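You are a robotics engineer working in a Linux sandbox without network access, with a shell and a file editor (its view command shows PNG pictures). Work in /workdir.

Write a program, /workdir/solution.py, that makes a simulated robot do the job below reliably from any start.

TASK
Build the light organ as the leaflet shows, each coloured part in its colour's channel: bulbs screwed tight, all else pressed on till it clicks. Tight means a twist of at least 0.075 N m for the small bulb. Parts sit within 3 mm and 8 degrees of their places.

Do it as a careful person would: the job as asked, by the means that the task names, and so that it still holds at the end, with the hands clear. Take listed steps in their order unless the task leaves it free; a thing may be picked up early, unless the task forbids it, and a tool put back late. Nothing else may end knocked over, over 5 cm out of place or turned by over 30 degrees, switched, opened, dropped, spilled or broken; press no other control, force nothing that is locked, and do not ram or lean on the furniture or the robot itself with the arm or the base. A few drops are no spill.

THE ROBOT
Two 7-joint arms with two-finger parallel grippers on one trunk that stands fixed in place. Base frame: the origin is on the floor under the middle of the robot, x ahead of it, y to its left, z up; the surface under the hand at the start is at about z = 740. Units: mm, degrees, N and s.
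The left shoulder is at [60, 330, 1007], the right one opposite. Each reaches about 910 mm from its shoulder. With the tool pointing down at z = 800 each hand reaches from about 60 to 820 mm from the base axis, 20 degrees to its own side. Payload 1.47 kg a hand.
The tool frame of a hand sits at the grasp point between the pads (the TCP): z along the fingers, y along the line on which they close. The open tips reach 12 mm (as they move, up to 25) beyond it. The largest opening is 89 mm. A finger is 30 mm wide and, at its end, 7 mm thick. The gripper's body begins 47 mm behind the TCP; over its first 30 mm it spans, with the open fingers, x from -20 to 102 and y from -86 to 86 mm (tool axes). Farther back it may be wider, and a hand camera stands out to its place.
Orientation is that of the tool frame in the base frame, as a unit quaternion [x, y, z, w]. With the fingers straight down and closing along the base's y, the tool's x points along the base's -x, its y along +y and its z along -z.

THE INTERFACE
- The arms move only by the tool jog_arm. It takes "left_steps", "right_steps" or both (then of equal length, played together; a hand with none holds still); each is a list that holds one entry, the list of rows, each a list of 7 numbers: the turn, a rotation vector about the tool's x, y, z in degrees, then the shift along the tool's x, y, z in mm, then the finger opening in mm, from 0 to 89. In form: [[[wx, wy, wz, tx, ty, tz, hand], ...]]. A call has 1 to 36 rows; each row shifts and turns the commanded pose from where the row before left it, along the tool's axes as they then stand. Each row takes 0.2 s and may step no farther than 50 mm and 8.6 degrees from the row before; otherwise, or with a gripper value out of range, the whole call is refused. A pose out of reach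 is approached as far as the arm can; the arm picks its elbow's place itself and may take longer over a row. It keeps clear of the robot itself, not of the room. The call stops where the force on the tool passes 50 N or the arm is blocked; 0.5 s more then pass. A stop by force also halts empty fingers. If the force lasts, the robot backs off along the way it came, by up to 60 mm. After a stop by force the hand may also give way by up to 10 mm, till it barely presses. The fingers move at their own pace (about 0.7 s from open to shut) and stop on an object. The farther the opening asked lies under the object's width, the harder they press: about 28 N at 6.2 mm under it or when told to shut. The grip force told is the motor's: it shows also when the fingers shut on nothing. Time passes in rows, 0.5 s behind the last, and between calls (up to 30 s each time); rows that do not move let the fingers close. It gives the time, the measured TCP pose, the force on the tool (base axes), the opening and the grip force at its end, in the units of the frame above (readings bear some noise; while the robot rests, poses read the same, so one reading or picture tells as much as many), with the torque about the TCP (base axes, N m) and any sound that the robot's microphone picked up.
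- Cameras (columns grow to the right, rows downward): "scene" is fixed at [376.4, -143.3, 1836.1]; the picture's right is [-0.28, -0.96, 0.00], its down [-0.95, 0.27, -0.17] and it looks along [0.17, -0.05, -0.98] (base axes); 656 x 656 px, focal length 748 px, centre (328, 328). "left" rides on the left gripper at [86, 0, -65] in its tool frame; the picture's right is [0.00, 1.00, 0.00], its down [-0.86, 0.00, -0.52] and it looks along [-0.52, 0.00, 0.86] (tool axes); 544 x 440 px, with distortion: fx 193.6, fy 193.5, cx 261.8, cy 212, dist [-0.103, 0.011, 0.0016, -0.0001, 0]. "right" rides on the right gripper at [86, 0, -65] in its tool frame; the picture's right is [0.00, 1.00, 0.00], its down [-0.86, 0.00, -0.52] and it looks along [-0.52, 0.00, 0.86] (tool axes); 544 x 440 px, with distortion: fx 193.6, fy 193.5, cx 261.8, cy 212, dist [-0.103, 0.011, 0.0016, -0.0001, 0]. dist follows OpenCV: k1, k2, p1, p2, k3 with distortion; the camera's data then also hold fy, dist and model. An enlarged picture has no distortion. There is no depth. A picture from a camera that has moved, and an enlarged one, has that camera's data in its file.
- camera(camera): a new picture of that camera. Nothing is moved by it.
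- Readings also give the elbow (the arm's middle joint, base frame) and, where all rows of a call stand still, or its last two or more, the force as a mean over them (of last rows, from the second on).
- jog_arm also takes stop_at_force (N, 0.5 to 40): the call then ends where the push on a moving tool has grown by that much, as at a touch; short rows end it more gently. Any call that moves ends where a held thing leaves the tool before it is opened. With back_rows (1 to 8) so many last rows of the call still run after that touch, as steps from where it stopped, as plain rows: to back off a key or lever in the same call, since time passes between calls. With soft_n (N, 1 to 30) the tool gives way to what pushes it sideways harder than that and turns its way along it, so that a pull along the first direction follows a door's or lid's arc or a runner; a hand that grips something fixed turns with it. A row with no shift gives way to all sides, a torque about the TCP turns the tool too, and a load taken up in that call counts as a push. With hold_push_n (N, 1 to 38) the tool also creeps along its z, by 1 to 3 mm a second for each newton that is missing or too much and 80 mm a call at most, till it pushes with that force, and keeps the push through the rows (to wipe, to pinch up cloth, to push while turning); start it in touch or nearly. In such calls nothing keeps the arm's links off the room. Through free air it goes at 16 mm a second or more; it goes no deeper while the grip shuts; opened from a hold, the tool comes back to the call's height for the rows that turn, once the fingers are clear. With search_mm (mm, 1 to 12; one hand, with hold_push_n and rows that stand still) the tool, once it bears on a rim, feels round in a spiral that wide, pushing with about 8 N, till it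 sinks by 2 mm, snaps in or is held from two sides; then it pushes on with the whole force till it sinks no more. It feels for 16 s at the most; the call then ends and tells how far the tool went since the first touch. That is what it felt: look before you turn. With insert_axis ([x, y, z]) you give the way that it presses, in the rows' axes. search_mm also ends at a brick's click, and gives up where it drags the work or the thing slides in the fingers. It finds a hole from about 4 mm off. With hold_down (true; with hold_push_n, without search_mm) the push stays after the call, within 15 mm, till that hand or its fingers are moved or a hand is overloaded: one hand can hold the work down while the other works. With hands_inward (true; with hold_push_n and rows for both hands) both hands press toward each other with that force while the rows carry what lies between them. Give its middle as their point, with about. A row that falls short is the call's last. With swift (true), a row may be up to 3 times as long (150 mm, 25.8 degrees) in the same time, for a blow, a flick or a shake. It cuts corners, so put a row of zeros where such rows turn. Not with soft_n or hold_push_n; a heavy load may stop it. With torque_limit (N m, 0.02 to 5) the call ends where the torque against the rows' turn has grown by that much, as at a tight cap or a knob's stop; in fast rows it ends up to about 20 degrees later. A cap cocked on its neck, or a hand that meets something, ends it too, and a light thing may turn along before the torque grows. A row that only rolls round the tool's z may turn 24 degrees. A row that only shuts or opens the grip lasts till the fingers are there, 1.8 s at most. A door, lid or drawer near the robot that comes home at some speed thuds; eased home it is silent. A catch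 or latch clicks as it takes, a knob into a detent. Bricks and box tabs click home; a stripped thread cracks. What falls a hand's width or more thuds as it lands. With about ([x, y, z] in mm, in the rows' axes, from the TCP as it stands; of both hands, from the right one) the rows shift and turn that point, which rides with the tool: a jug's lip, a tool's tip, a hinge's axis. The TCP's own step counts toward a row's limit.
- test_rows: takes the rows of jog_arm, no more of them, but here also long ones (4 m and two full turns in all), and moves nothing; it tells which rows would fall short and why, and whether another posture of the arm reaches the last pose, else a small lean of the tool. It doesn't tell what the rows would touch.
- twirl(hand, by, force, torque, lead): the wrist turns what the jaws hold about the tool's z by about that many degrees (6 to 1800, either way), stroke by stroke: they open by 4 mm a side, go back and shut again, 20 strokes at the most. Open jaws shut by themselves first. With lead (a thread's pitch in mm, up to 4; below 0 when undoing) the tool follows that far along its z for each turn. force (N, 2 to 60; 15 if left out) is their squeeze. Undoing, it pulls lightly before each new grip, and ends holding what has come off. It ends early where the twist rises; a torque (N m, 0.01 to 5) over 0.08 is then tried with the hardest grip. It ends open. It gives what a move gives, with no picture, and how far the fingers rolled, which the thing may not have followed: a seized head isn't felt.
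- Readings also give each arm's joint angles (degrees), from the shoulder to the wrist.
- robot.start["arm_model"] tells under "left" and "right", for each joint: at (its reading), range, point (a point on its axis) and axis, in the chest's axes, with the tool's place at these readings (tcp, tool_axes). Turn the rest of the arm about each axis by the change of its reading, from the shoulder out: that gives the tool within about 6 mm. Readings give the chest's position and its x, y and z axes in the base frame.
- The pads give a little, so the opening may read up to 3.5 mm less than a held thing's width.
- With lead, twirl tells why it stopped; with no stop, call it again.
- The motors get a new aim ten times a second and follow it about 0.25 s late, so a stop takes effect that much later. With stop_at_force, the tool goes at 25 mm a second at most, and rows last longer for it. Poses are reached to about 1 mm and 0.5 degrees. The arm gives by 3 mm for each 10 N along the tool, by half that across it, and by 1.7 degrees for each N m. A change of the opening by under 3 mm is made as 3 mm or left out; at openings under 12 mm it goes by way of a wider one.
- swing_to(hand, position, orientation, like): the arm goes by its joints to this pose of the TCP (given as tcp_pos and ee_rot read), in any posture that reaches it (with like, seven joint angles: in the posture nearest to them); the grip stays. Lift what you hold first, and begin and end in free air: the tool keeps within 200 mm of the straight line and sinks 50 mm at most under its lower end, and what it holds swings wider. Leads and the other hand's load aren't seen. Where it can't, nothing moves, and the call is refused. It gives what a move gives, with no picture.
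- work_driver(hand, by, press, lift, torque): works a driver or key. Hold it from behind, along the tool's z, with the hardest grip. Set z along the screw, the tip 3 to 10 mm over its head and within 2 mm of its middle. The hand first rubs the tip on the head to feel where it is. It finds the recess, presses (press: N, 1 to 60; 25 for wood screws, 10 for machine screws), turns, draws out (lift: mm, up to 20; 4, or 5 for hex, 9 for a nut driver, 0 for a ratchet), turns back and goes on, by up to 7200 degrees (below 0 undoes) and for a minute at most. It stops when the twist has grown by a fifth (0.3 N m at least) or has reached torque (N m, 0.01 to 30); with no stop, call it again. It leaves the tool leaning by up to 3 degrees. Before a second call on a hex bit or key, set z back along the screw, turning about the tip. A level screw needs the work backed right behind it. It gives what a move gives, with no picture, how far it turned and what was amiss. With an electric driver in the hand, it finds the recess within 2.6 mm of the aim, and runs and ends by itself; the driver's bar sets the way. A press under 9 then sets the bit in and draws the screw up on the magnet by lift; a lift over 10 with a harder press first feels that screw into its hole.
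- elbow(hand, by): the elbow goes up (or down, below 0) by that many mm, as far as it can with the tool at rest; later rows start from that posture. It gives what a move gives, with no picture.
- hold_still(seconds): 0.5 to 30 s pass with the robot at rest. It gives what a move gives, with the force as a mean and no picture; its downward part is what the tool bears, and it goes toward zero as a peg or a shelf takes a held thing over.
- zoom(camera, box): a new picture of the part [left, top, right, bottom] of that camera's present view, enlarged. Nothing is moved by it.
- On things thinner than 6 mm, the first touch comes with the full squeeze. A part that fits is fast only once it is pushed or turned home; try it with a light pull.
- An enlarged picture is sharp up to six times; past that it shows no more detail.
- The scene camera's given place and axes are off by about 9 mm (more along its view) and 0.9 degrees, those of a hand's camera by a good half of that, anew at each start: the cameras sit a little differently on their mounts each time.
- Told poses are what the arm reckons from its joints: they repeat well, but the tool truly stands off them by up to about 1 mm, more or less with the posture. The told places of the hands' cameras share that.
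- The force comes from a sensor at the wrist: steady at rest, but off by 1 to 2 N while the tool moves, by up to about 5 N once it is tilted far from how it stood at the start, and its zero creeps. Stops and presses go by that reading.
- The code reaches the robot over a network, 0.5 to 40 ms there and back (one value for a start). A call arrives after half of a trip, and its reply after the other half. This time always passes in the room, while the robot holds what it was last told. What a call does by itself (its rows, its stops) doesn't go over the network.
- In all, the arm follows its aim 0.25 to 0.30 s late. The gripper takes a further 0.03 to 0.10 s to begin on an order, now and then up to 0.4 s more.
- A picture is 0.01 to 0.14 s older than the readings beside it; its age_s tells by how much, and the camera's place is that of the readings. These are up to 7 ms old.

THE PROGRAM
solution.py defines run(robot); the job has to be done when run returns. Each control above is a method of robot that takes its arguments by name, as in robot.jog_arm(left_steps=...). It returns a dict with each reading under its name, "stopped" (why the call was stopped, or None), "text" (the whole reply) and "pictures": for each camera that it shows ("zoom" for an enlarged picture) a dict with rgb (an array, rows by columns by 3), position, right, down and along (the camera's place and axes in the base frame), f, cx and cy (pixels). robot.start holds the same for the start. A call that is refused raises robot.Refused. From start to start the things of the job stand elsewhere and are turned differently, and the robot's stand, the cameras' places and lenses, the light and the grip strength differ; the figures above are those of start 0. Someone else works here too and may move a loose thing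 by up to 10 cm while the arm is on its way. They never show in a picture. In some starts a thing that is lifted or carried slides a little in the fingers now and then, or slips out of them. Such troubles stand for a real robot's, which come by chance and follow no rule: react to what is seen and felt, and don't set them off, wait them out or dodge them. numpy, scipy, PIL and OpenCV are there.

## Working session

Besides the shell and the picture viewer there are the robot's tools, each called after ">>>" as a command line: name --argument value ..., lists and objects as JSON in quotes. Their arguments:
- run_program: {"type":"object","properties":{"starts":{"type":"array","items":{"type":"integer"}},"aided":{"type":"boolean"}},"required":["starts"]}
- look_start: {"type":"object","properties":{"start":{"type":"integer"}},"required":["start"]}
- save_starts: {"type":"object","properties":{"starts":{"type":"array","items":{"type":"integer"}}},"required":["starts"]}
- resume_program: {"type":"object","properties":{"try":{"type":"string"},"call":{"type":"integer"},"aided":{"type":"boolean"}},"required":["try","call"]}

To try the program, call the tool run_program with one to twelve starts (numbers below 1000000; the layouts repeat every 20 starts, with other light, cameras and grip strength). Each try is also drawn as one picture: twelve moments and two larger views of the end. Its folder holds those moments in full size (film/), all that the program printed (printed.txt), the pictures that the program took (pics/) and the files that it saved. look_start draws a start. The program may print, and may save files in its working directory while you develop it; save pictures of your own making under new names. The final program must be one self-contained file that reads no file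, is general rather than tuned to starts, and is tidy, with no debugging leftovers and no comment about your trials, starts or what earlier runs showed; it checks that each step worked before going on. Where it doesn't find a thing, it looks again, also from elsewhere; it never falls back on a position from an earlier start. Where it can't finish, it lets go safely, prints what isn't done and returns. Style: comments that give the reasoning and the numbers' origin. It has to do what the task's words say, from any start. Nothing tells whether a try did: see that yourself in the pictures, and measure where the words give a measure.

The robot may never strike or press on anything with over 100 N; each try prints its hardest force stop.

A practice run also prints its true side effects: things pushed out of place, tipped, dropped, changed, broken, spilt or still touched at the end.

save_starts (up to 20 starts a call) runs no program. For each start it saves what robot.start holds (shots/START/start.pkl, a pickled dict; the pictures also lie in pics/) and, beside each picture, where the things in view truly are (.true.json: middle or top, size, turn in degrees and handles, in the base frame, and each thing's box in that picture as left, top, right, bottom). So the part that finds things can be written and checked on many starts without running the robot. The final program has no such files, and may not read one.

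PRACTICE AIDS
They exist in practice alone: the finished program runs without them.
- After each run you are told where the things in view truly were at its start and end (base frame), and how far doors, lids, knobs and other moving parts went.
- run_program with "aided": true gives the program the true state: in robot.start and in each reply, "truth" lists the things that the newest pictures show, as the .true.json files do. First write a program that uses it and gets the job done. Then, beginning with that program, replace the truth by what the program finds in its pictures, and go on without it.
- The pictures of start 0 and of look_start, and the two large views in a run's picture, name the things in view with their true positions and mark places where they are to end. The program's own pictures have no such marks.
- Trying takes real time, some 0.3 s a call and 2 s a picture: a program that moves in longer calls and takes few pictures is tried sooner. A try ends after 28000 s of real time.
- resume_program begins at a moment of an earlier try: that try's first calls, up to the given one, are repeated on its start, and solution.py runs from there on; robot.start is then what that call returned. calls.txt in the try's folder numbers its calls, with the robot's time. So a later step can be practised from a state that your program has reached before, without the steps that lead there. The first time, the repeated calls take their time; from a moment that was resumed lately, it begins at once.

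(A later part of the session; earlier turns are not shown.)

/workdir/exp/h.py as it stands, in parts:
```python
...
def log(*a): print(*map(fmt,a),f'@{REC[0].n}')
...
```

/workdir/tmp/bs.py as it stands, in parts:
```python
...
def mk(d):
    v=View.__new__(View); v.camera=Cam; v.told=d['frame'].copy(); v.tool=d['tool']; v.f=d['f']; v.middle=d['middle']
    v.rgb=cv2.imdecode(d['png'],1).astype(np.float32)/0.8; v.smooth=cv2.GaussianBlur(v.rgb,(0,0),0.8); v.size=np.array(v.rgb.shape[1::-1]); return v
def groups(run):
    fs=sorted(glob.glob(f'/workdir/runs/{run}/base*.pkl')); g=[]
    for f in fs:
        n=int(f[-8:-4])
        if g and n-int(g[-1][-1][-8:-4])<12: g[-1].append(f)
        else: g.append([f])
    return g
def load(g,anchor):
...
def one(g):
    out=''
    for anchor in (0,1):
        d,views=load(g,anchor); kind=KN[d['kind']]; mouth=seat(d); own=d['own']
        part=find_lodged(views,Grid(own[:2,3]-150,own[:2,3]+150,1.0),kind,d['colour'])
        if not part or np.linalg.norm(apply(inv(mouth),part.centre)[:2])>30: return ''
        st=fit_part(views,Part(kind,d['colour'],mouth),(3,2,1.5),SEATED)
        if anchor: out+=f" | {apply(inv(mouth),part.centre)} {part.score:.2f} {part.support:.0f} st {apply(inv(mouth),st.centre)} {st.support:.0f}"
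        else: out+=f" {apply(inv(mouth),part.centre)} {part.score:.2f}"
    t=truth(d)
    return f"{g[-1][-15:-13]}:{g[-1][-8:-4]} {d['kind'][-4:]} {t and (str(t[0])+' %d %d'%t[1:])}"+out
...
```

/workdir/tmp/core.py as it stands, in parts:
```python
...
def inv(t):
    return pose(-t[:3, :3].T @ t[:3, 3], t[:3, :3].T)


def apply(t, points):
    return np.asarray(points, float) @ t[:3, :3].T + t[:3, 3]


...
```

```bash
cd /workdir && x(){ awk -v a=$2 -v b=$3 '{n=0; if (match($0,/@[0-9]+$/)) n=substr($0,RSTART+1)+0; else if (match($0,/^  \[[0-9]+/)) n=substr($0,4,RLENGTH-3)+0; if(n>=a&&n<=b) print substr($0,1,190)}' runs/032_start$1/log.txt | grep -v "NO SWING"; echo --; }; x 23 1100 1345; x 21 2587 2677; x 24 2790 2843; x 20 1280 1420; sed -n 1,140p src/20_arms.py | grep -v '#D$' | sed -n 20,140p
```

```text
  load r by l 1 [0.3 0.0 -2.2] [0.0 0.3 0.0] @1105
  load r by r 0.97 [-0.7 -0.0 -0.4] [-0.0 -0.1 0.0] @1106
  board 0.91 [0.0 -0.6 -0.0] -0.01 @1109
  board 0.89 [0.0 0.2 0.3] 0.04 @1112
  load r by r 0.99 [-0.4 -0.0 -0.3] [0.0 -0.1 -0.0] @1113
   over [1.2 -1.0] 21.28 [0.0 0.0 0.0] @1114
   light [0.7 -1.0] 10.48 [0.7 -0.4 5.9] @1118
   held False [0.4 -0.3] 10.57 [0.1 0.1 3.0] @1126
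   press 1.32 -> -0.18 at 24 True @1137
fader cap 0 @1142
  memo [-48, -36, -24, -12, 0, 12, 24, 36, 48] 0.98 0.97 0.93 @1150
  candidates 871,-507:0.94 @1150
The fader cap 0: it is out of reach @1152
  sweep 24 @1211
  survey 1 [-0.4 -0.6 0.3] @1211
fader cap 0 @1211
  base None None seated 0 -122 [0.0 -0.0 0.0] @1217
  candidates 871,-507:0.80 @1217
  fetch right 50 skew -20 play 2.5 clash 0 @1219
  marks [([1, 1, 0], 0.04), ([0, 0, 1], 0.77)] @1232
  load r by l 0.95 [-2.3 0.0 -1.1] [0.0 -0.2 -0.0] @1244
  load r by r 0.92 [0.6 -0.0 1.1] [0.0 -0.0 -0.0] @1245
The fader cap 0: the right arm fell short by 55 mm: None @1250
  sweep 24 @1314
  survey 1 [-1.4 0.1 -0.2] @1314
fader cap 0 @1314
  base None None seated 0 -122 [0.0 0.0 0.0] @1320
  candidates 420,-1:0.88 @1320
  marks [([-1, -1, 0], 0.04), ([-1, 1, 0], 0.04), ([0, 0, 1], 1.07)] @1322
  load r by l 0.96 [-0.9 0.0 -0.4] [0.0 -0.1 -0.0] @1332
  load r by r 0.94 [-0.3 -0.0 0.2] [-0.0 -0.1 0.0] @1333
  board 0.93 [-0.6 1.9 0.2] 0.08 @1336
  board 0.84 [0.1 0.2 0.1] 0.02 @1339
  load r by r 0.92 [-0.2 -0.0 0.3] [-0.0 -0.1 0.0] @1340
   over [0.8 -0.6] 31.82 [0.0 0.0 0.0] @1344
--
  base None None seated 0 -404.5 [-0.0 0.0 0.0] @2587
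  candidates 602,-75:1.00 @2587
  fetch left 0 skew 0 play 5 clash 0 @2590
  load l by r 0.83 [-3.6 -0.7 0.5] [0.0 0.7 -0.0] @2609
  load r by l 0.96 [1.5 0.1 4.1] [-0.2 0.3 -0.1] @2616
  load r by r 0.76 [-0.6 -0.6 -0.9] [1.4 0.2 0.0] @2617
  board 0.81 [3.4 -2.2 -0.2] -0.16 @2621
  board 0.76 [0.1 0.1 0.1] 0.05 @2624
  load r by r 0.67 [-0.5 -0.5 -0.7] [1.0 0.8 -0.0] @2625
   over [-0.3 1.9] 42.6 [0.0 0.0 0.0] @2629
   light [-0.4 2.4] 33.2 [0.2 0.0 0.8] @2630
   held True [-0.9 2.6] 31.82 [-1.1 -0.1 2.8] @2638
   press 0.14 -> 0.14 at 0 True @2643
dome 1 @2645
  memo [-48, -36, -24, -12, 0, 12, 24, 36, 48] 0.91 0.94 0.84 @2651
  candidates 758,-614:1.00 @2651
  fetch right 10 skew 0 play 5 clash 0 @2654
  load l by r 0.44 [-2.5 -0.5 7.4] [0.0 2.6 -0.1] @2675
The dome 1: the hands met in the hand-over @2677
--
  load r by l 0.85 [-1.7 0.0 1.3] [-0.0 -0.3 0.0] @2792
  load r by r 0.75 [0.8 -0.6 0.7] [0.2 -0.9 -1.0] @2793
  board 0.98 [-1.7 1.1 -0.0] 0.04 @2796
  board 0.91 [0.1 0.3 0.2] 0.01 @2799
  load r by r 0.81 [0.8 -0.7 0.8] [0.1 -0.6 -1.2] @2800
   over [1.1 -0.3] 38.73 [0.0 0.0 0.0] @2804
   light [1.4 -1.7] 29.92 [0.3 0.3 6.4] @2809
   held True [1.4 -1.5] 24.72 [0.3 0.3 1.1] @2815
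   press 0.63 -> 0.63 at 0 True @2820
filter card 1 @2822
  memo [-36, -24, -12, 0, 12, 24] 1 0.98 0.97 @2830
  candidates 566,-400:0.78 @2830
  aside 0.69 0.5 [0.0 1.0 0.1] 0.74 [-0.1 1.6 2.7] @2836
  fetch right 10 skew 35 play 5 clash 0 @2838
The filter card 1: the fingers have caught something that is fast @2843
--
  load l by r 0.97 [0.4 0.0 0.1] [-0.0 0.1 0.0] @1288
  load r by l 0.99 [-0.0 0.0 -0.0] [0.0 -0.4 0.0] @1295
  load r by r 0.94 [-1.1 -0.0 -0.8] [-0.1 -0.1 0.1] @1296
  board 0.92 [0.1 -0.5 0.2] 0.01 @1299
The relay 1: INJECTED seat 5 @1302
  sweep 24 @1361
  survey 0.95 [0.3 0.4 0.1] @1361
relay 1 @1361
  base None None seated 0 -127 [0.0 0.0 0.0] @1367
  candidates 382,-18:0.88 @1367
  marks [([-1, 0, 0], 0.06), ([0, -1, 0], 0.07), ([0, 0, 1], 1.19)] @1370
  load r by l 0.99 [-0.8 -0.0 0.0] [0.0 -0.3 0.0] @1381
  load r by r 0.98 [-1.1 -0.0 -0.7] [-0.0 -0.1 0.0] @1382
  board 0.91 [0.2 0.2 0.1] -0.01 @1385
  board 0.82 [0.1 -0.1 0.3] -0.03 @1388
  load r by r 0.99 [-0.9 -0.0 -0.6] [0.0 -0.1 -0.0] @1389
   over [1.2 0.1] 21.29 [0.0 0.0 0.0] @1391
   light [0.8 0.2] 10.89 [0.3 0.4 7.8] @1393
   held False [0.9 0.8] 11.29 [0.8 0.9 0.2] @1397
   press 0.9 -> -0.4 at 32.8 True @1407
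relay 2 @1411
  base None None seated 0 -130 [0.0 0.0 0.0] @1417
--

class Arm:
    """One arm: its kinematics, its readings and the pose it was last told."""

    def __init__(self, robot, name):
        self.robot, self.name = robot, name
        model = robot.start["arm_model"][name]
        chest = np.array(robot.start["chest position"])
        self.zero = np.array(model["at"])
        self.range = np.array(model["range"])
        self.points = np.array(model["point"]) + chest
        self.axes = np.array([unit(a) for a in model["axis"]])
        self.tool = pose(model["tcp"] + chest, rot(rotvec(np.array(model["tool_axes"]).T)))
        self.shoulder = self.points[0]
        self.hand = -1 if name == "left" else 1  # the left arm is the mirror image
        self.clicked = False  # whether a click was heard since this was last cleared
        self.load = None  # the part in the fingers, in the tool frame
        self.rest = None  # how the tool is turned when the load can be set down
        self.read(robot.start)
        self.tare()
        self.told, self.opening = self.pose, min(WIDE, self.gap)

    def read(self, reply):
        key = self.name + "_"
        self.pose = pose(reply[key + "tcp_pos"], Rotation.from_quat(reply[key + "ee_rot"]).as_matrix())
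        self.gap = reply[key + "finger_gap"]
        self.squeeze = reply[key + "grip_force"]
        self.force = np.array(reply[key + "wrist_force"])
        self.torque = np.array(reply[key + "ft_torque"])
        self.joints = np.array(reply[key + "joint angles"])
        self.clicked |= any(word in str(reply.get("heard")) for word in ("snap", "click"))
        return reply

    def forward(self, joints):
        """The tool's pose, and a point on each joint's axis with that axis."""
        turns = rot(self.axes * (joints - self.zero)[:, None])
        t, points, axes = np.eye(4), [], []
        for point, axis, turn in zip(self.points, self.axes, turns):
            points.append(apply(t, point))
            axes.append(t[:3, :3] @ axis)
            t = t @ pose(point - turn @ point, turn)
        return t @ self.tool, np.array(points), np.array(axes)

    def azimuth(self, t):
        return heading(backed(t, 250)[:3, 3] - self.shoulder)  # the wrist is 250 mm back

    def roll(self, t):
        """Yaw of the hand against the arm's plane; the last joint follows it."""
        return wrap(yaw_and_lean(t[:3, :3])[0] - self.azimuth(t))

    def posture(self, t):
        """Joint angles for this pose with the elbow up, or None where there are none."""
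        if np.linalg.norm(backed(t, 247)[:3, 3] - self.shoulder) > 730:
            return None
        q = np.array([self.hand * self.azimuth(t), 10, 0, 100, 0, 70, -self.hand * self.roll(t)])
        free = [0, 1, 3, 4, 5, 6]
        low, high = self.range[:, 0] + 5, self.range[:, 1] - 5
        low[3] = 38  # the elbow is straight at 23 degrees; stay clear of that
        for _ in range(30):
            tool, points, axes = self.forward(q)
            error = np.r_[(t[:3, 3] - tool[:3, 3]) / 300, np.radians(rotvec(t[:3, :3] @ tool[:3, :3].T))]
            if np.linalg.norm(error) < 3e-3:
                return q
            jac = np.vstack([np.cross(axes, tool[:3, 3] - points).T / 300, axes.T])[:, free]
            step = np.degrees(jac.T @ np.linalg.solve(jac @ jac.T + 2e-4 * np.eye(6), error))
            q[free] += step * min(1.0, 25 / abs(step).max())
            q = np.clip(q, low, high)
        return None

    def line(self, start, end, mm=ROW_MM, deg=ROW_DEG, roll=None):
        """Poses along a straight line. Given the wrist's present roll, the hand
        yaws the way round that keeps the last joint inside its range."""
        yaw0, lean0 = yaw_and_lean(start[:3, :3])
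        yaw1, lean1 = yaw_and_lean(end[:3, :3])
        swing = wrap(yaw1 - yaw0)
        if roll is not None:
            wanted = self.roll(end) - roll + wrap(self.azimuth(end) - self.azimuth(start))
            swing = wanted + wrap(swing - wanted)
        way = end[:3, 3] - start[:3, 3]
        turn = np.hypot(swing, 1.2 * np.linalg.norm(lean1 - lean0))
        n = max(1, int(np.ceil(max(np.linalg.norm(way) / mm, turn / deg))))
        while True:
            poses = [pose(start[:3, 3] + s * way, rot(lean0 + s * (lean1 - lean0)) @ tool_turn(yaw0 + s * swing))
                     for s in np.arange(n + 1) / n]
            if all(np.linalg.norm(rotvec(a[:3, :3].T @ b[:3, :3])) <= ROW_DEG + 0.2
                   for a, b in zip(poses, poses[1:])):
                return poses[1:]
            n += 1

    def route(self, *stops):
        """Poses through several stops, minding the range of the last joint."""
        guess = -self.hand * self.joints[6]
        roll = guess + wrap(self.roll(self.told) - guess)
        poses = [self.told]
        for stop in stops:
            if np.allclose(stop[:3, :3], poses[-1][:3, :3], atol=0.05) and \
                    np.linalg.norm(stop[:2, 3] - poses[-1][:2, 3]) < 60:
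                poses += self.line(poses[-1], stop)
            else:
                poses += self.line(poses[-1], stop, roll=roll)
                roll = self.roll(stop)
        return poses[1:]

    def rows(self, poses):
        rows, last = [], self.told
        for t in poses:
            step = inv(last) @ t
            rows.append([*map(float, rotvec(step[:3, :3])), *map(float, step[:3, 3]), float(self.opening)])
            last = t
        return rows

    def jog(self, poses, **options):
        """Plays the poses as rows and returns the reply of the last call."""
        for i in range(0, len(poses), MAX_ROWS):
            chunk = poses[i:i + MAX_ROWS]
            reply = self.read(self.robot.jog_arm(**{self.name + "_steps": [self.rows(chunk)]}, **options))
            self.told = chunk[-1]
            if "left the tool" in str(reply["stopped"]) or (self.load is not None and self.gap < 3):
                raise Setback("it has slipped out of the fingers")
            if reply["stopped"] or "hold_push_n" in options:
                self.told = self.pose  # the robot's own aim is now where the tool is
```

```bash
cd /workdir && x(){ awk -v a=$2 -v b=$3 '{n=0; if (match($0,/@[0-9]+$/)) n=substr($0,RSTART+1)+0; else if (match($0,/^  \[[0-9]+/)) n=substr($0,4,RLENGTH-3)+0; if(n>=a&&n<=b) print substr($0,1,190)}' runs/032_start$1/log.txt | grep -v "NO SWING"; echo --; }; x 20 1640 1700; x 20 2137 2330; cat > tmp/bv.py <<'E'
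from bs import *
rows=[]
for a in sys.argv[1:]:
    s,n=a.split(':'); g=[g for g in groups('032_start'+s) if int(g[-1][-8:-4])==int(n)][0]
    d,views=load(g,1); raw=[mk(pickle.load(open(f,'rb'))['view']) for f in g]
    rows.append(np.hstack([cv2.resize(v.rgb,(400,400),interpolation=cv2.INTER_AREA) for v in raw]))
    t=d['truth']; t=t['things'] if isinstance(t,dict) else t
    key={'fader cap':'cap','filter card':'card'}.get(d['kind'],d['kind'])
    print(a,[(apply(inv(d['own']),np.array(x['centre'])),x['tilt']) for x in t if key in x['name']])
cv2.imwrite('/workdir/tmp/a.png',np.clip(np.vstack(rows),0,255).astype(np.uint8)[...,::-1])
E
cd tmp && python3 bv.py 20:1367 23:436 27:1116
```

```text
  base None None seated 0 -130 [0.0 0.0 0.0] @1644
  sweep 24 @1695
  survey 0.96 [0.0 0.1 0.6] @1695
  candidates 955,152:0.16 @1695
The relay 2: it is out of reach @1695
--
  base (np.float64(0.54), 71) [0.5 0.2 -0.5] seated 0.51 61.77 [0.4 0.2 -0.4] @2137
  candidates 539,249:0.16 539,191:0.16 365,-203:0.60L @2137
  IN SEAT @2137
  board 0.82 [0.1 -0.1 0.2] -0.02 @2139
   press 0.9 -> -0.7 at 20.7 True @2149
fader cap 2 @2154
  memo [-36, -24, -12, 0, 12, 24] 1 0.93 1 @2160
  candidates 559,-197:0.98 @2160
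  marks [([1, 0, 0], 0.11), ([0, 1, 0], 0.09), ([0, 0, 1], 1.25)] @2162
  load r by l 0.93 [-0.8 0.0 -0.1] [0.0 -1.2 0.0] @2174
  load r by r 0.91 [-0.7 0.0 -0.2] [-0.1 -0.1 0.1] @2175
  board 0.92 [0.1 0.3 0.1] -0.02 @2179
  board 0.93 [-0.1 -0.2 -0.0] 0 @2182
  load r by r 0.93 [-0.7 0.0 -0.2] [-0.0 -0.1 0.0] @2183
   over [0.4 -0.0] 30.48 [0.0 0.0 0.0] @2187
   light [4.4 0.7] 19.78 [-6.6 -0.7 10.3] @2190
   held False [2.6 2.0] 24.18 [-0.9 -0.6 5.8] @2196
  [2210 jog_arm t=3504.2] stopped in row 3 (right hand): the force on the tool passed its limit at 50 N (the readings are from after the stop); the commanded pose is now the measured one
   press 12.9 -> -1.9 at 40.6 False @2217
  NOT HOME @2221
   pull [0.5 -1.1 2.1] @2225
   pull [2.6 -0.8 0.1] @2226
   pull [3.2 -1.0 -0.4] @2227
   pull [2.8 -0.8 -0.3] @2228
   pull [0.3 0.1 -0.2] @2229
The fader cap 2: it did not go home @2230
  sweep 24 @2295
  survey 0.55 [-0.7 -0.4 0.8] @2295
  survey 0.56 [-0.7 -0.4 0.8] @2295
fader cap 2 @2295
  base (np.float64(0.32), -4) [3.2 -13.7 -5.2] seated 0.2 -52.43 [7.2 -0.8 -13.0] @2301
  candidates 421,-18:0.99 290,-212:0.38L @2301
  marks [([-1, 0, 0], 0.05), ([0, -1, 0], 0.06), ([0, 0, 1], 1.11)] @2304
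  load r by l 0.91 [-0.3 0.0 -0.1] [0.0 0.1 -0.0] @2315
  load r by r 0.92 [-1.1 0.0 -0.6] [-0.1 -0.1 0.1] @2316
  board 0.23 [-2.7 -4.2 1.0] -2.02 @2320
  board 0.31 [1.1 0.0 0.1] -0.66 @2323
The fader cap 2: the base is not where it was @2323
--
20:1367 [(array([-86.7, -54.7,  10. ]), 0), (array([ -51.7, -223.5,  -12. ]), 0), (array([-14.8, -69.4,  -8. ]), 85)]
23:436 [(array([-12.8, 129.8, -17. ]), 0), (array([-315.9,  -81.5,  -17. ]), 134), (array([-89.1, -39.5,   5. ]), 146)]
27:1116 [(array([ 214.5, -198.5,  -14. ]), 90), (array([-89.6, -53.9,  10. ]), 0), (array([  0.3, -40.5,  12. ]), 90)]
```

View /workdir/tmp/a.png

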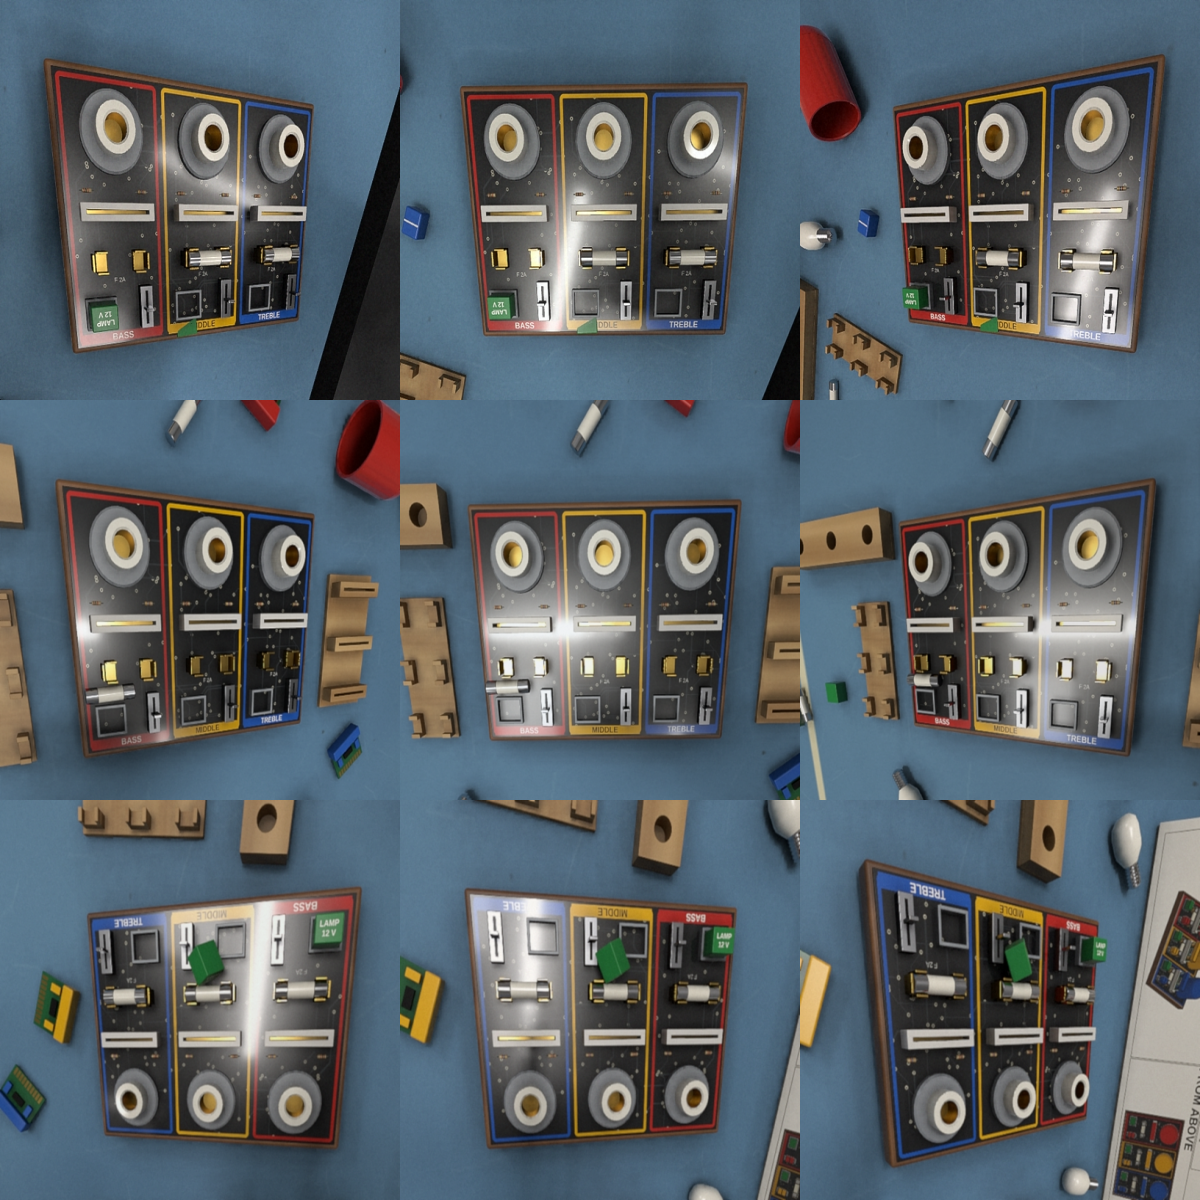

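```bash
cd /workdir && python3 - <<'E'
import glob,re,collections,numpy as np
D=collections.defaultdict(list)
for f in glob.glob('runs/0[23][0-9]_start*/log.txt'):
    if int(f[5:8])<24: continue
    k=None;ins=False
    for l in open(f):
        m=re.match(r'(fuse|relay|fader cap|bulb|filter card|dome) \d',l)
        if m: k=m[1];ins=False
        if 'IN SEAT' in l: ins=True
        m=re.match(r'   press (\S+) -> (\S+) at (\S+) (\w+)',l)
        if m: D[k,ins].append((float(m[1]),float(m[2]),m[4]))
for k,v in sorted(D.items(),key=str):
    b=np.array([x[0] for x in v]); a=np.array([x[1] for x in v]); print(k,len(v),'before',np.percentile(b,[0,5,50,95,99,100]).round(1),'after',np.percentile(a,[0,1,50,99,100]).round(1),'noclick',sum(x[2]=='False' for x in v))
E
sed -n 141,236p src/20_arms.py | grep -v '#D$'; sed -n 1245,1251p runs/032_start23/calls.txt | cut -c1-150; cat tmp/ed.py
```

```text
('bulb', False) 61 before [-0.5 -0.2  0.3  1.1  1.2  1.3] after [-0.5 -0.5  0.3  1.2  1.3] noclick 61
('bulb', True) 4 before [-0.1 -0.1  0.4  0.6  0.6  0.6] after [-0.1 -0.1  0.4  0.6  0.6] noclick 4
('dome', False) 77 before [-0.8 -0.5  0.5  1.8  2.1  2.1] after [-0.8 -0.7  0.1  2.2  2.2] noclick 12
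('dome', True) 1 before [-0.3 -0.3 -0.3 -0.3 -0.3 -0.3] after [0.1 0.1 0.1 0.1 0.1] noclick 1
('fader cap', False) 64 before [-0.9 -0.5  0.8  1.9  7.7 12.9] after [-1.9 -1.4 -0.2  0.9  0.9] noclick 1
('fader cap', True) 7 before [0.7 0.8 1.1 1.3 1.4 1.4] after [-0.7 -0.7 -0.5 -0.4 -0.4] noclick 0
('filter card', False) 60 before [-0.3 -0.2  3.4  5.   5.5  5.6] after [-1.1 -0.8  0.2  1.2  1.6] noclick 0
('filter card', True) 5 before [7.3 7.4 7.7 8.1 8.1 8.1] after [-0.5 -0.5 -0.4  0.4  0.4] noclick 0
('fuse', False) 74 before [3.2 3.6 4.3 5.2 5.4 5.7] after [-1.  -1.  -0.1  1.1  1.2] noclick 0
('relay', False) 67 before [-0.6 -0.2  1.   1.8  2.2  2.2] after [-1.1 -1.1 -0.3  0.9  0.9] noclick 0
('relay', True) 1 before [1.2 1.2 1.2 1.2 1.2 1.2] after [0.1 0.1 0.1 0.1 0.1] noclick 0
                break
        return reply

    def miss(self, goal):
        """How far the tool is from the goal; a degree counts as two millimetres."""
        off = inv(goal) @ self.pose
        return max(np.linalg.norm(off[:3, 3]), 2 * np.linalg.norm(rotvec(off[:3, :3])))

    def move(self, *stops, opening=None, within=1.5):
        """Moves through free air and comes to rest. Rows are steps from the robot's
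        own aim, so errors add up; what the readings show to be left is made up for."""
        if opening is not None:
            self.opening = float(np.clip(opening, 0, WIDE))
        for _ in range(4):
            reply = self.jog(self.route(*stops) + [stops[-1]] * 2)
            if reply["stopped"] or self.miss(stops[-1]) < within:
                break
            self.told, stops = self.pose, stops[-1:]
        if reply["stopped"] or self.miss(stops[-1]) > 3:
            raise Setback(f"the {self.name} arm fell short by {self.miss(stops[-1]):.0f} mm: {reply['stopped']}")

    def retreat(self, by):
        """Draws away from a touch. While pushing, the robot's aim is not where the
        tool is, so afterwards the aim is taken from the readings."""
        self.jog(self.line(self.told, shifted(self.told, by), 15) + [shifted(self.told, by)] * 2)
        self.told = self.pose

    def feel(self, end, force, mm=5.0):
        """Moves till the tool is pushed with that force; tells whether it was."""
        return bool(self.jog(self.line(self.told, end, mm), stop_at_force=force)["stopped"])

    def tare(self):
        self.free_force, self.free_torque = self.force, self.torque

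    def bear(self, force):
        """One step towards pushing straight down with that force and no other."""
        outwards = rot(self.azimuth(self.pose) * EZ)
        missing = force * EZ - (self.force - self.free_force)
        step = -outwards @ np.linalg.solve(STIFFNESS, outwards.T @ missing)
        return self.jog([shifted(self.told, step)] * 3)

    def push(self, force, floor):
        """Presses harder and harder, up to that force, till something clicks or the
        TCP is down at the floor. Tells the force that it got to."""
        for _ in range(16):
            now = (self.force - self.free_force)[2]
            if self.clicked or now > force - 1.2 or self.pose[2, 3] < floor:
                break
            self.bear(min(force, max(now, 0) + 7))
        return (self.force - self.free_force)[2]

    def ease(self):
        """Takes the strain out of the arm, so that nothing springs when the fingers open."""
        for _ in range(3):
            if np.linalg.norm(self.force - self.free_force - EZ) < 1.5:
                break
            self.bear(1)

    def pressure_point(self, z):
        """Where on the level plane at z the push on the tool acts."""
        force, torque = self.force - self.free_force, 1000 * (self.torque - self.free_torque)
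        down = (z - self.pose[2, 3]) * EZ
        return self.pose[:3, 3] + down + np.cross(EZ, torque - np.cross(down, force)) / max(force[2], 1.0)

    def fingers(self, opening):
        self.opening = float(np.clip(opening, 0, WIDE))
        return self.jog([self.told] * 3)

    def twirl(self, **options):
        reply = self.read(self.robot.twirl(hand=self.name, **options))
        self.told, self.opening = self.pose, self.gap
        return reply

    def swing(self, t):
        """Goes by the joints, which also brings the elbow back up. Tells whether there was a way."""
        like = self.posture(t)
        if like is None:
            return False
        try:
            reply = self.read(self.robot.swing_to(
                hand=self.name, position=t[:3, 3].tolist(), like=like.tolist(),
                orientation=Rotation.from_matrix(t[:3, :3]).as_quat().tolist()))
        except self.robot.Refused:
            return False
        self.told = self.pose if reply["stopped"] else t
        if reply["stopped"]:
            raise Setback(f"the {self.name} arm was stopped: {reply['stopped']}")
        return True


def viewing_pose(target, turn, distance):
    """The tool pose whose camera has the target straight ahead at that distance."""
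    return pose(target - turn @ (CAMERA_AT + distance * CAMERA_ALONG), turn)


1245 2061.4 s zoom
1246 2065.2 s jog_arm
1247 2068.4 s jog_arm
1248 2069.1 s jog_arm
1249 2069.8 s jog_arm
1250 2070.6 s jog_arm
1251 2071.9 s jog_arm
def sub(f,a,b,n=1):
    f='/workdir/src/'+f; s=open(f).read(); assert s.count(a)>=1,(f,a); open(f,'w').write(s.replace(a,b,n))
def between(f,a,b,new):
    f='/workdir/src/'+f; s=open(f).read(); i=s.index(a); j=s.index(b,i) if b else len(s); open(f,'w').write(s[:i]+new+s[j:])
```

```bash
cd /workdir && sed -i 's/for anchor in (0,1):/for anchor in (1,):/' tmp/bs.py && OMP_NUM_THREADS=1 timeout 575 python3 tmp/bs.py 23 26 27
```

```text
23:0225 fuse [0. 0. 1.2] 5 0 | [0. 0.2 1.6] 0.49 74 st [-0.2 0.2 0.3] 31
23:0296 fuse [0. -0. 1.2] 5 0 | [-0.3 0.4 4.4] 0.51 85 st [-0.4 0.3 2.6] 57
23:0363 fuse [-0. 0. 1.2] 5 0 | [-0.3 0.5 4.4] 0.48 72 st [-0.1 0.1 -0.3] 27
23:0952 elay [0. -3. -0.8] 58 0 | [-0.3 -3.3 -2.8] 0.49 64 st [-0.1 -3.5 -3.7] 23
23:1465 cap [-0. -1. -0.3] 0 -1 | [0.4 -0.5 -0.7] 0.60 95 st [0.1 -0.4 -0.4] 81
23:1574 cap None | [0.7 0.1 -3.6] 0.44 37 st [0.5 -0.1 -2.1] 12
23:2110 card [-0.1 -0.3 2. ] 0 0 | [-1.9 0.3 -0.6] 0.45 79 st [-1.1 0.3 -0.2] 79
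23:2239 card [-0.1 -0. 3. ] 1 1 | [-1.1 0.5 1.5] 0.61 172 st [-1.1 0.5 1.5] 171
23:2371 card [-0.1 0.3 3. ] 1 1 | [0.5 0.1 1.8] 0.43 63 st [0.2 0. 2. ] 67
23:2592 dome [0.2 -0.2 -0.2] 0 -9 | [-0.1 0.3 -1.5] 0.63 355 st [-0.1 0.3 -1.5] 347
26:0267 fuse [1. 0. 0.2] 3 0 | [0.2 0.4 4. ] 0.63 142 st [0.3 0.2 1.6] 98
26:0336 fuse [1. 0. 0.2] 3 0 | [0.3 0.4 3.8] 0.62 135 st [0.3 0.2 1.7] 94
26:0530 fuse [0. -1. 0.2] 57 0 | [0.4 0.2 2.3] 0.57 112 st [0. 0.2 2.8] 103
26:0602 fuse [0. 0. 0.2] 57 0 | [-0.2 0.3 3.9] 0.58 119 st [0.1 0.1 2.4] 104
26:0797 elay [-2. -1. 1.2] 68 -14 | [-1.2 -2. -0.5] 0.44 45 st [1.4 -1.3 3.2] 21
26:1097 elay [-1. 0. -0.8] 0 -1 | [3.4 0.5 1. ] 0.46 50 st [0.4 0.8 1.6] 42
26:1218 cap [-1. 0. -0.3] 0 2 | [0.5 -1.1 -4.6] 0.54 75 st [-0.3 0. 1.3] 47
26:1328 cap [0. 0. -0.3] 0 2 | [-0.6 0.1 1.3] 0.71 135 st [-0.6 0.1 1.3] 135
26:1436 cap None | [0.7 -0.4 -2.4] 0.68 134 st [0.7 -0.4 -2.5] 133
26:1673 bulb [1. -1. -0.3] 0 -1 | [1.9 0.3 1. ] 0.54 107 st [-0.2 -0.9 1.2] 102
26:1933 card [-0.1 0.3 2. ] 1 1 | [2.4 -0.6 -1.3] 0.46 85 st [-0.1 -0.4 0.7] 64
26:2214 dome None | [0.3 0.2 -5.3] 0.39 64 st [0.2 -0. -4.4] 53
27:0151 fuse [2. -0.8 2.2] 5 -1 | [1.6 -0.1 3.9] 0.59 126 st [1.5 -0.2 2.7] 100
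27:0363 fuse [0.1 -0.2 1.2] 7 0 | [0.1 0.5 4.6] 0.60 131 st [0.1 0. 1. ] 82
27:0549 fuse [-0.5 -0.9 1.2] 43 0 | [-0.1 0.4 4.1] 0.46 67 st [0.5 0.2 1.3] 56
27:0618 fuse [-0.1 0.4 -0.8] 20 0 | [-0.7 0.7 3.5] 0.44 57 st [-0.1 0.6 1.1] 32
27:0819 elay [0.5 -1.2 1.2] 53 27 | [0.8 -1. 2.1] 0.46 68 st [2.2 -1.2 -1. ] -60
27:1046 elay [19.6 13.4 0.2] 90 28 | [18.6 13.9 -0.3] 0.50 74 st [-0.6 -0.9 5. ] -151
27:1116 elay [18.6 13.5 0.2] 90 27 | [18.1 13.6 -1.7] 0.51 77 st [-0.6 -0.9 5. ] -151
27:1187 elay [20.8 15.3 0.2] 89 22 | [19.8 14.7 -0.2] 0.54 89 st [0.8 -0. -4.4] -151
27:1353 elay [20.1 15.2 -2.8] 90 72 | [19.4 14.8 -2.5] 0.51 78 st [-0.5 -0.1 2.8] -153
27:1597 elay [-2. 2. 1.2] 66 18 | [-2.1 2.4 -2.8] 0.50 83 st [-0.8 1.6 2.3] -60
27:2349 bulb [0.3 -0.8 -0.3] 0 88 | [0.2 2.5 1.2] 0.58 98 st [-0.5 1.6 1.4] 96
27:2545 card [-2. 0.7 -2. ] 14 1 | [-2.3 2.4 -2.5] 0.66 242 st [-3.8 2.4 -4.6] 226
27:2779 card [-0.3 -0.9 3. ] 1 0 | [-1.6 0. 1.6] 0.50 105 st [-1.2 0. 1.9] 99
27:3364 dome [0.3 -0.3 0.8] 0 -8 | [-0.2 -0.1 1. ] 0.69 357 st [-0.3 -0.1 1. ] 345
27:3583 dome None | [-0.7 -0. -1.1] 0.52 191 st [-0.7 -0. -1.2] 178
```

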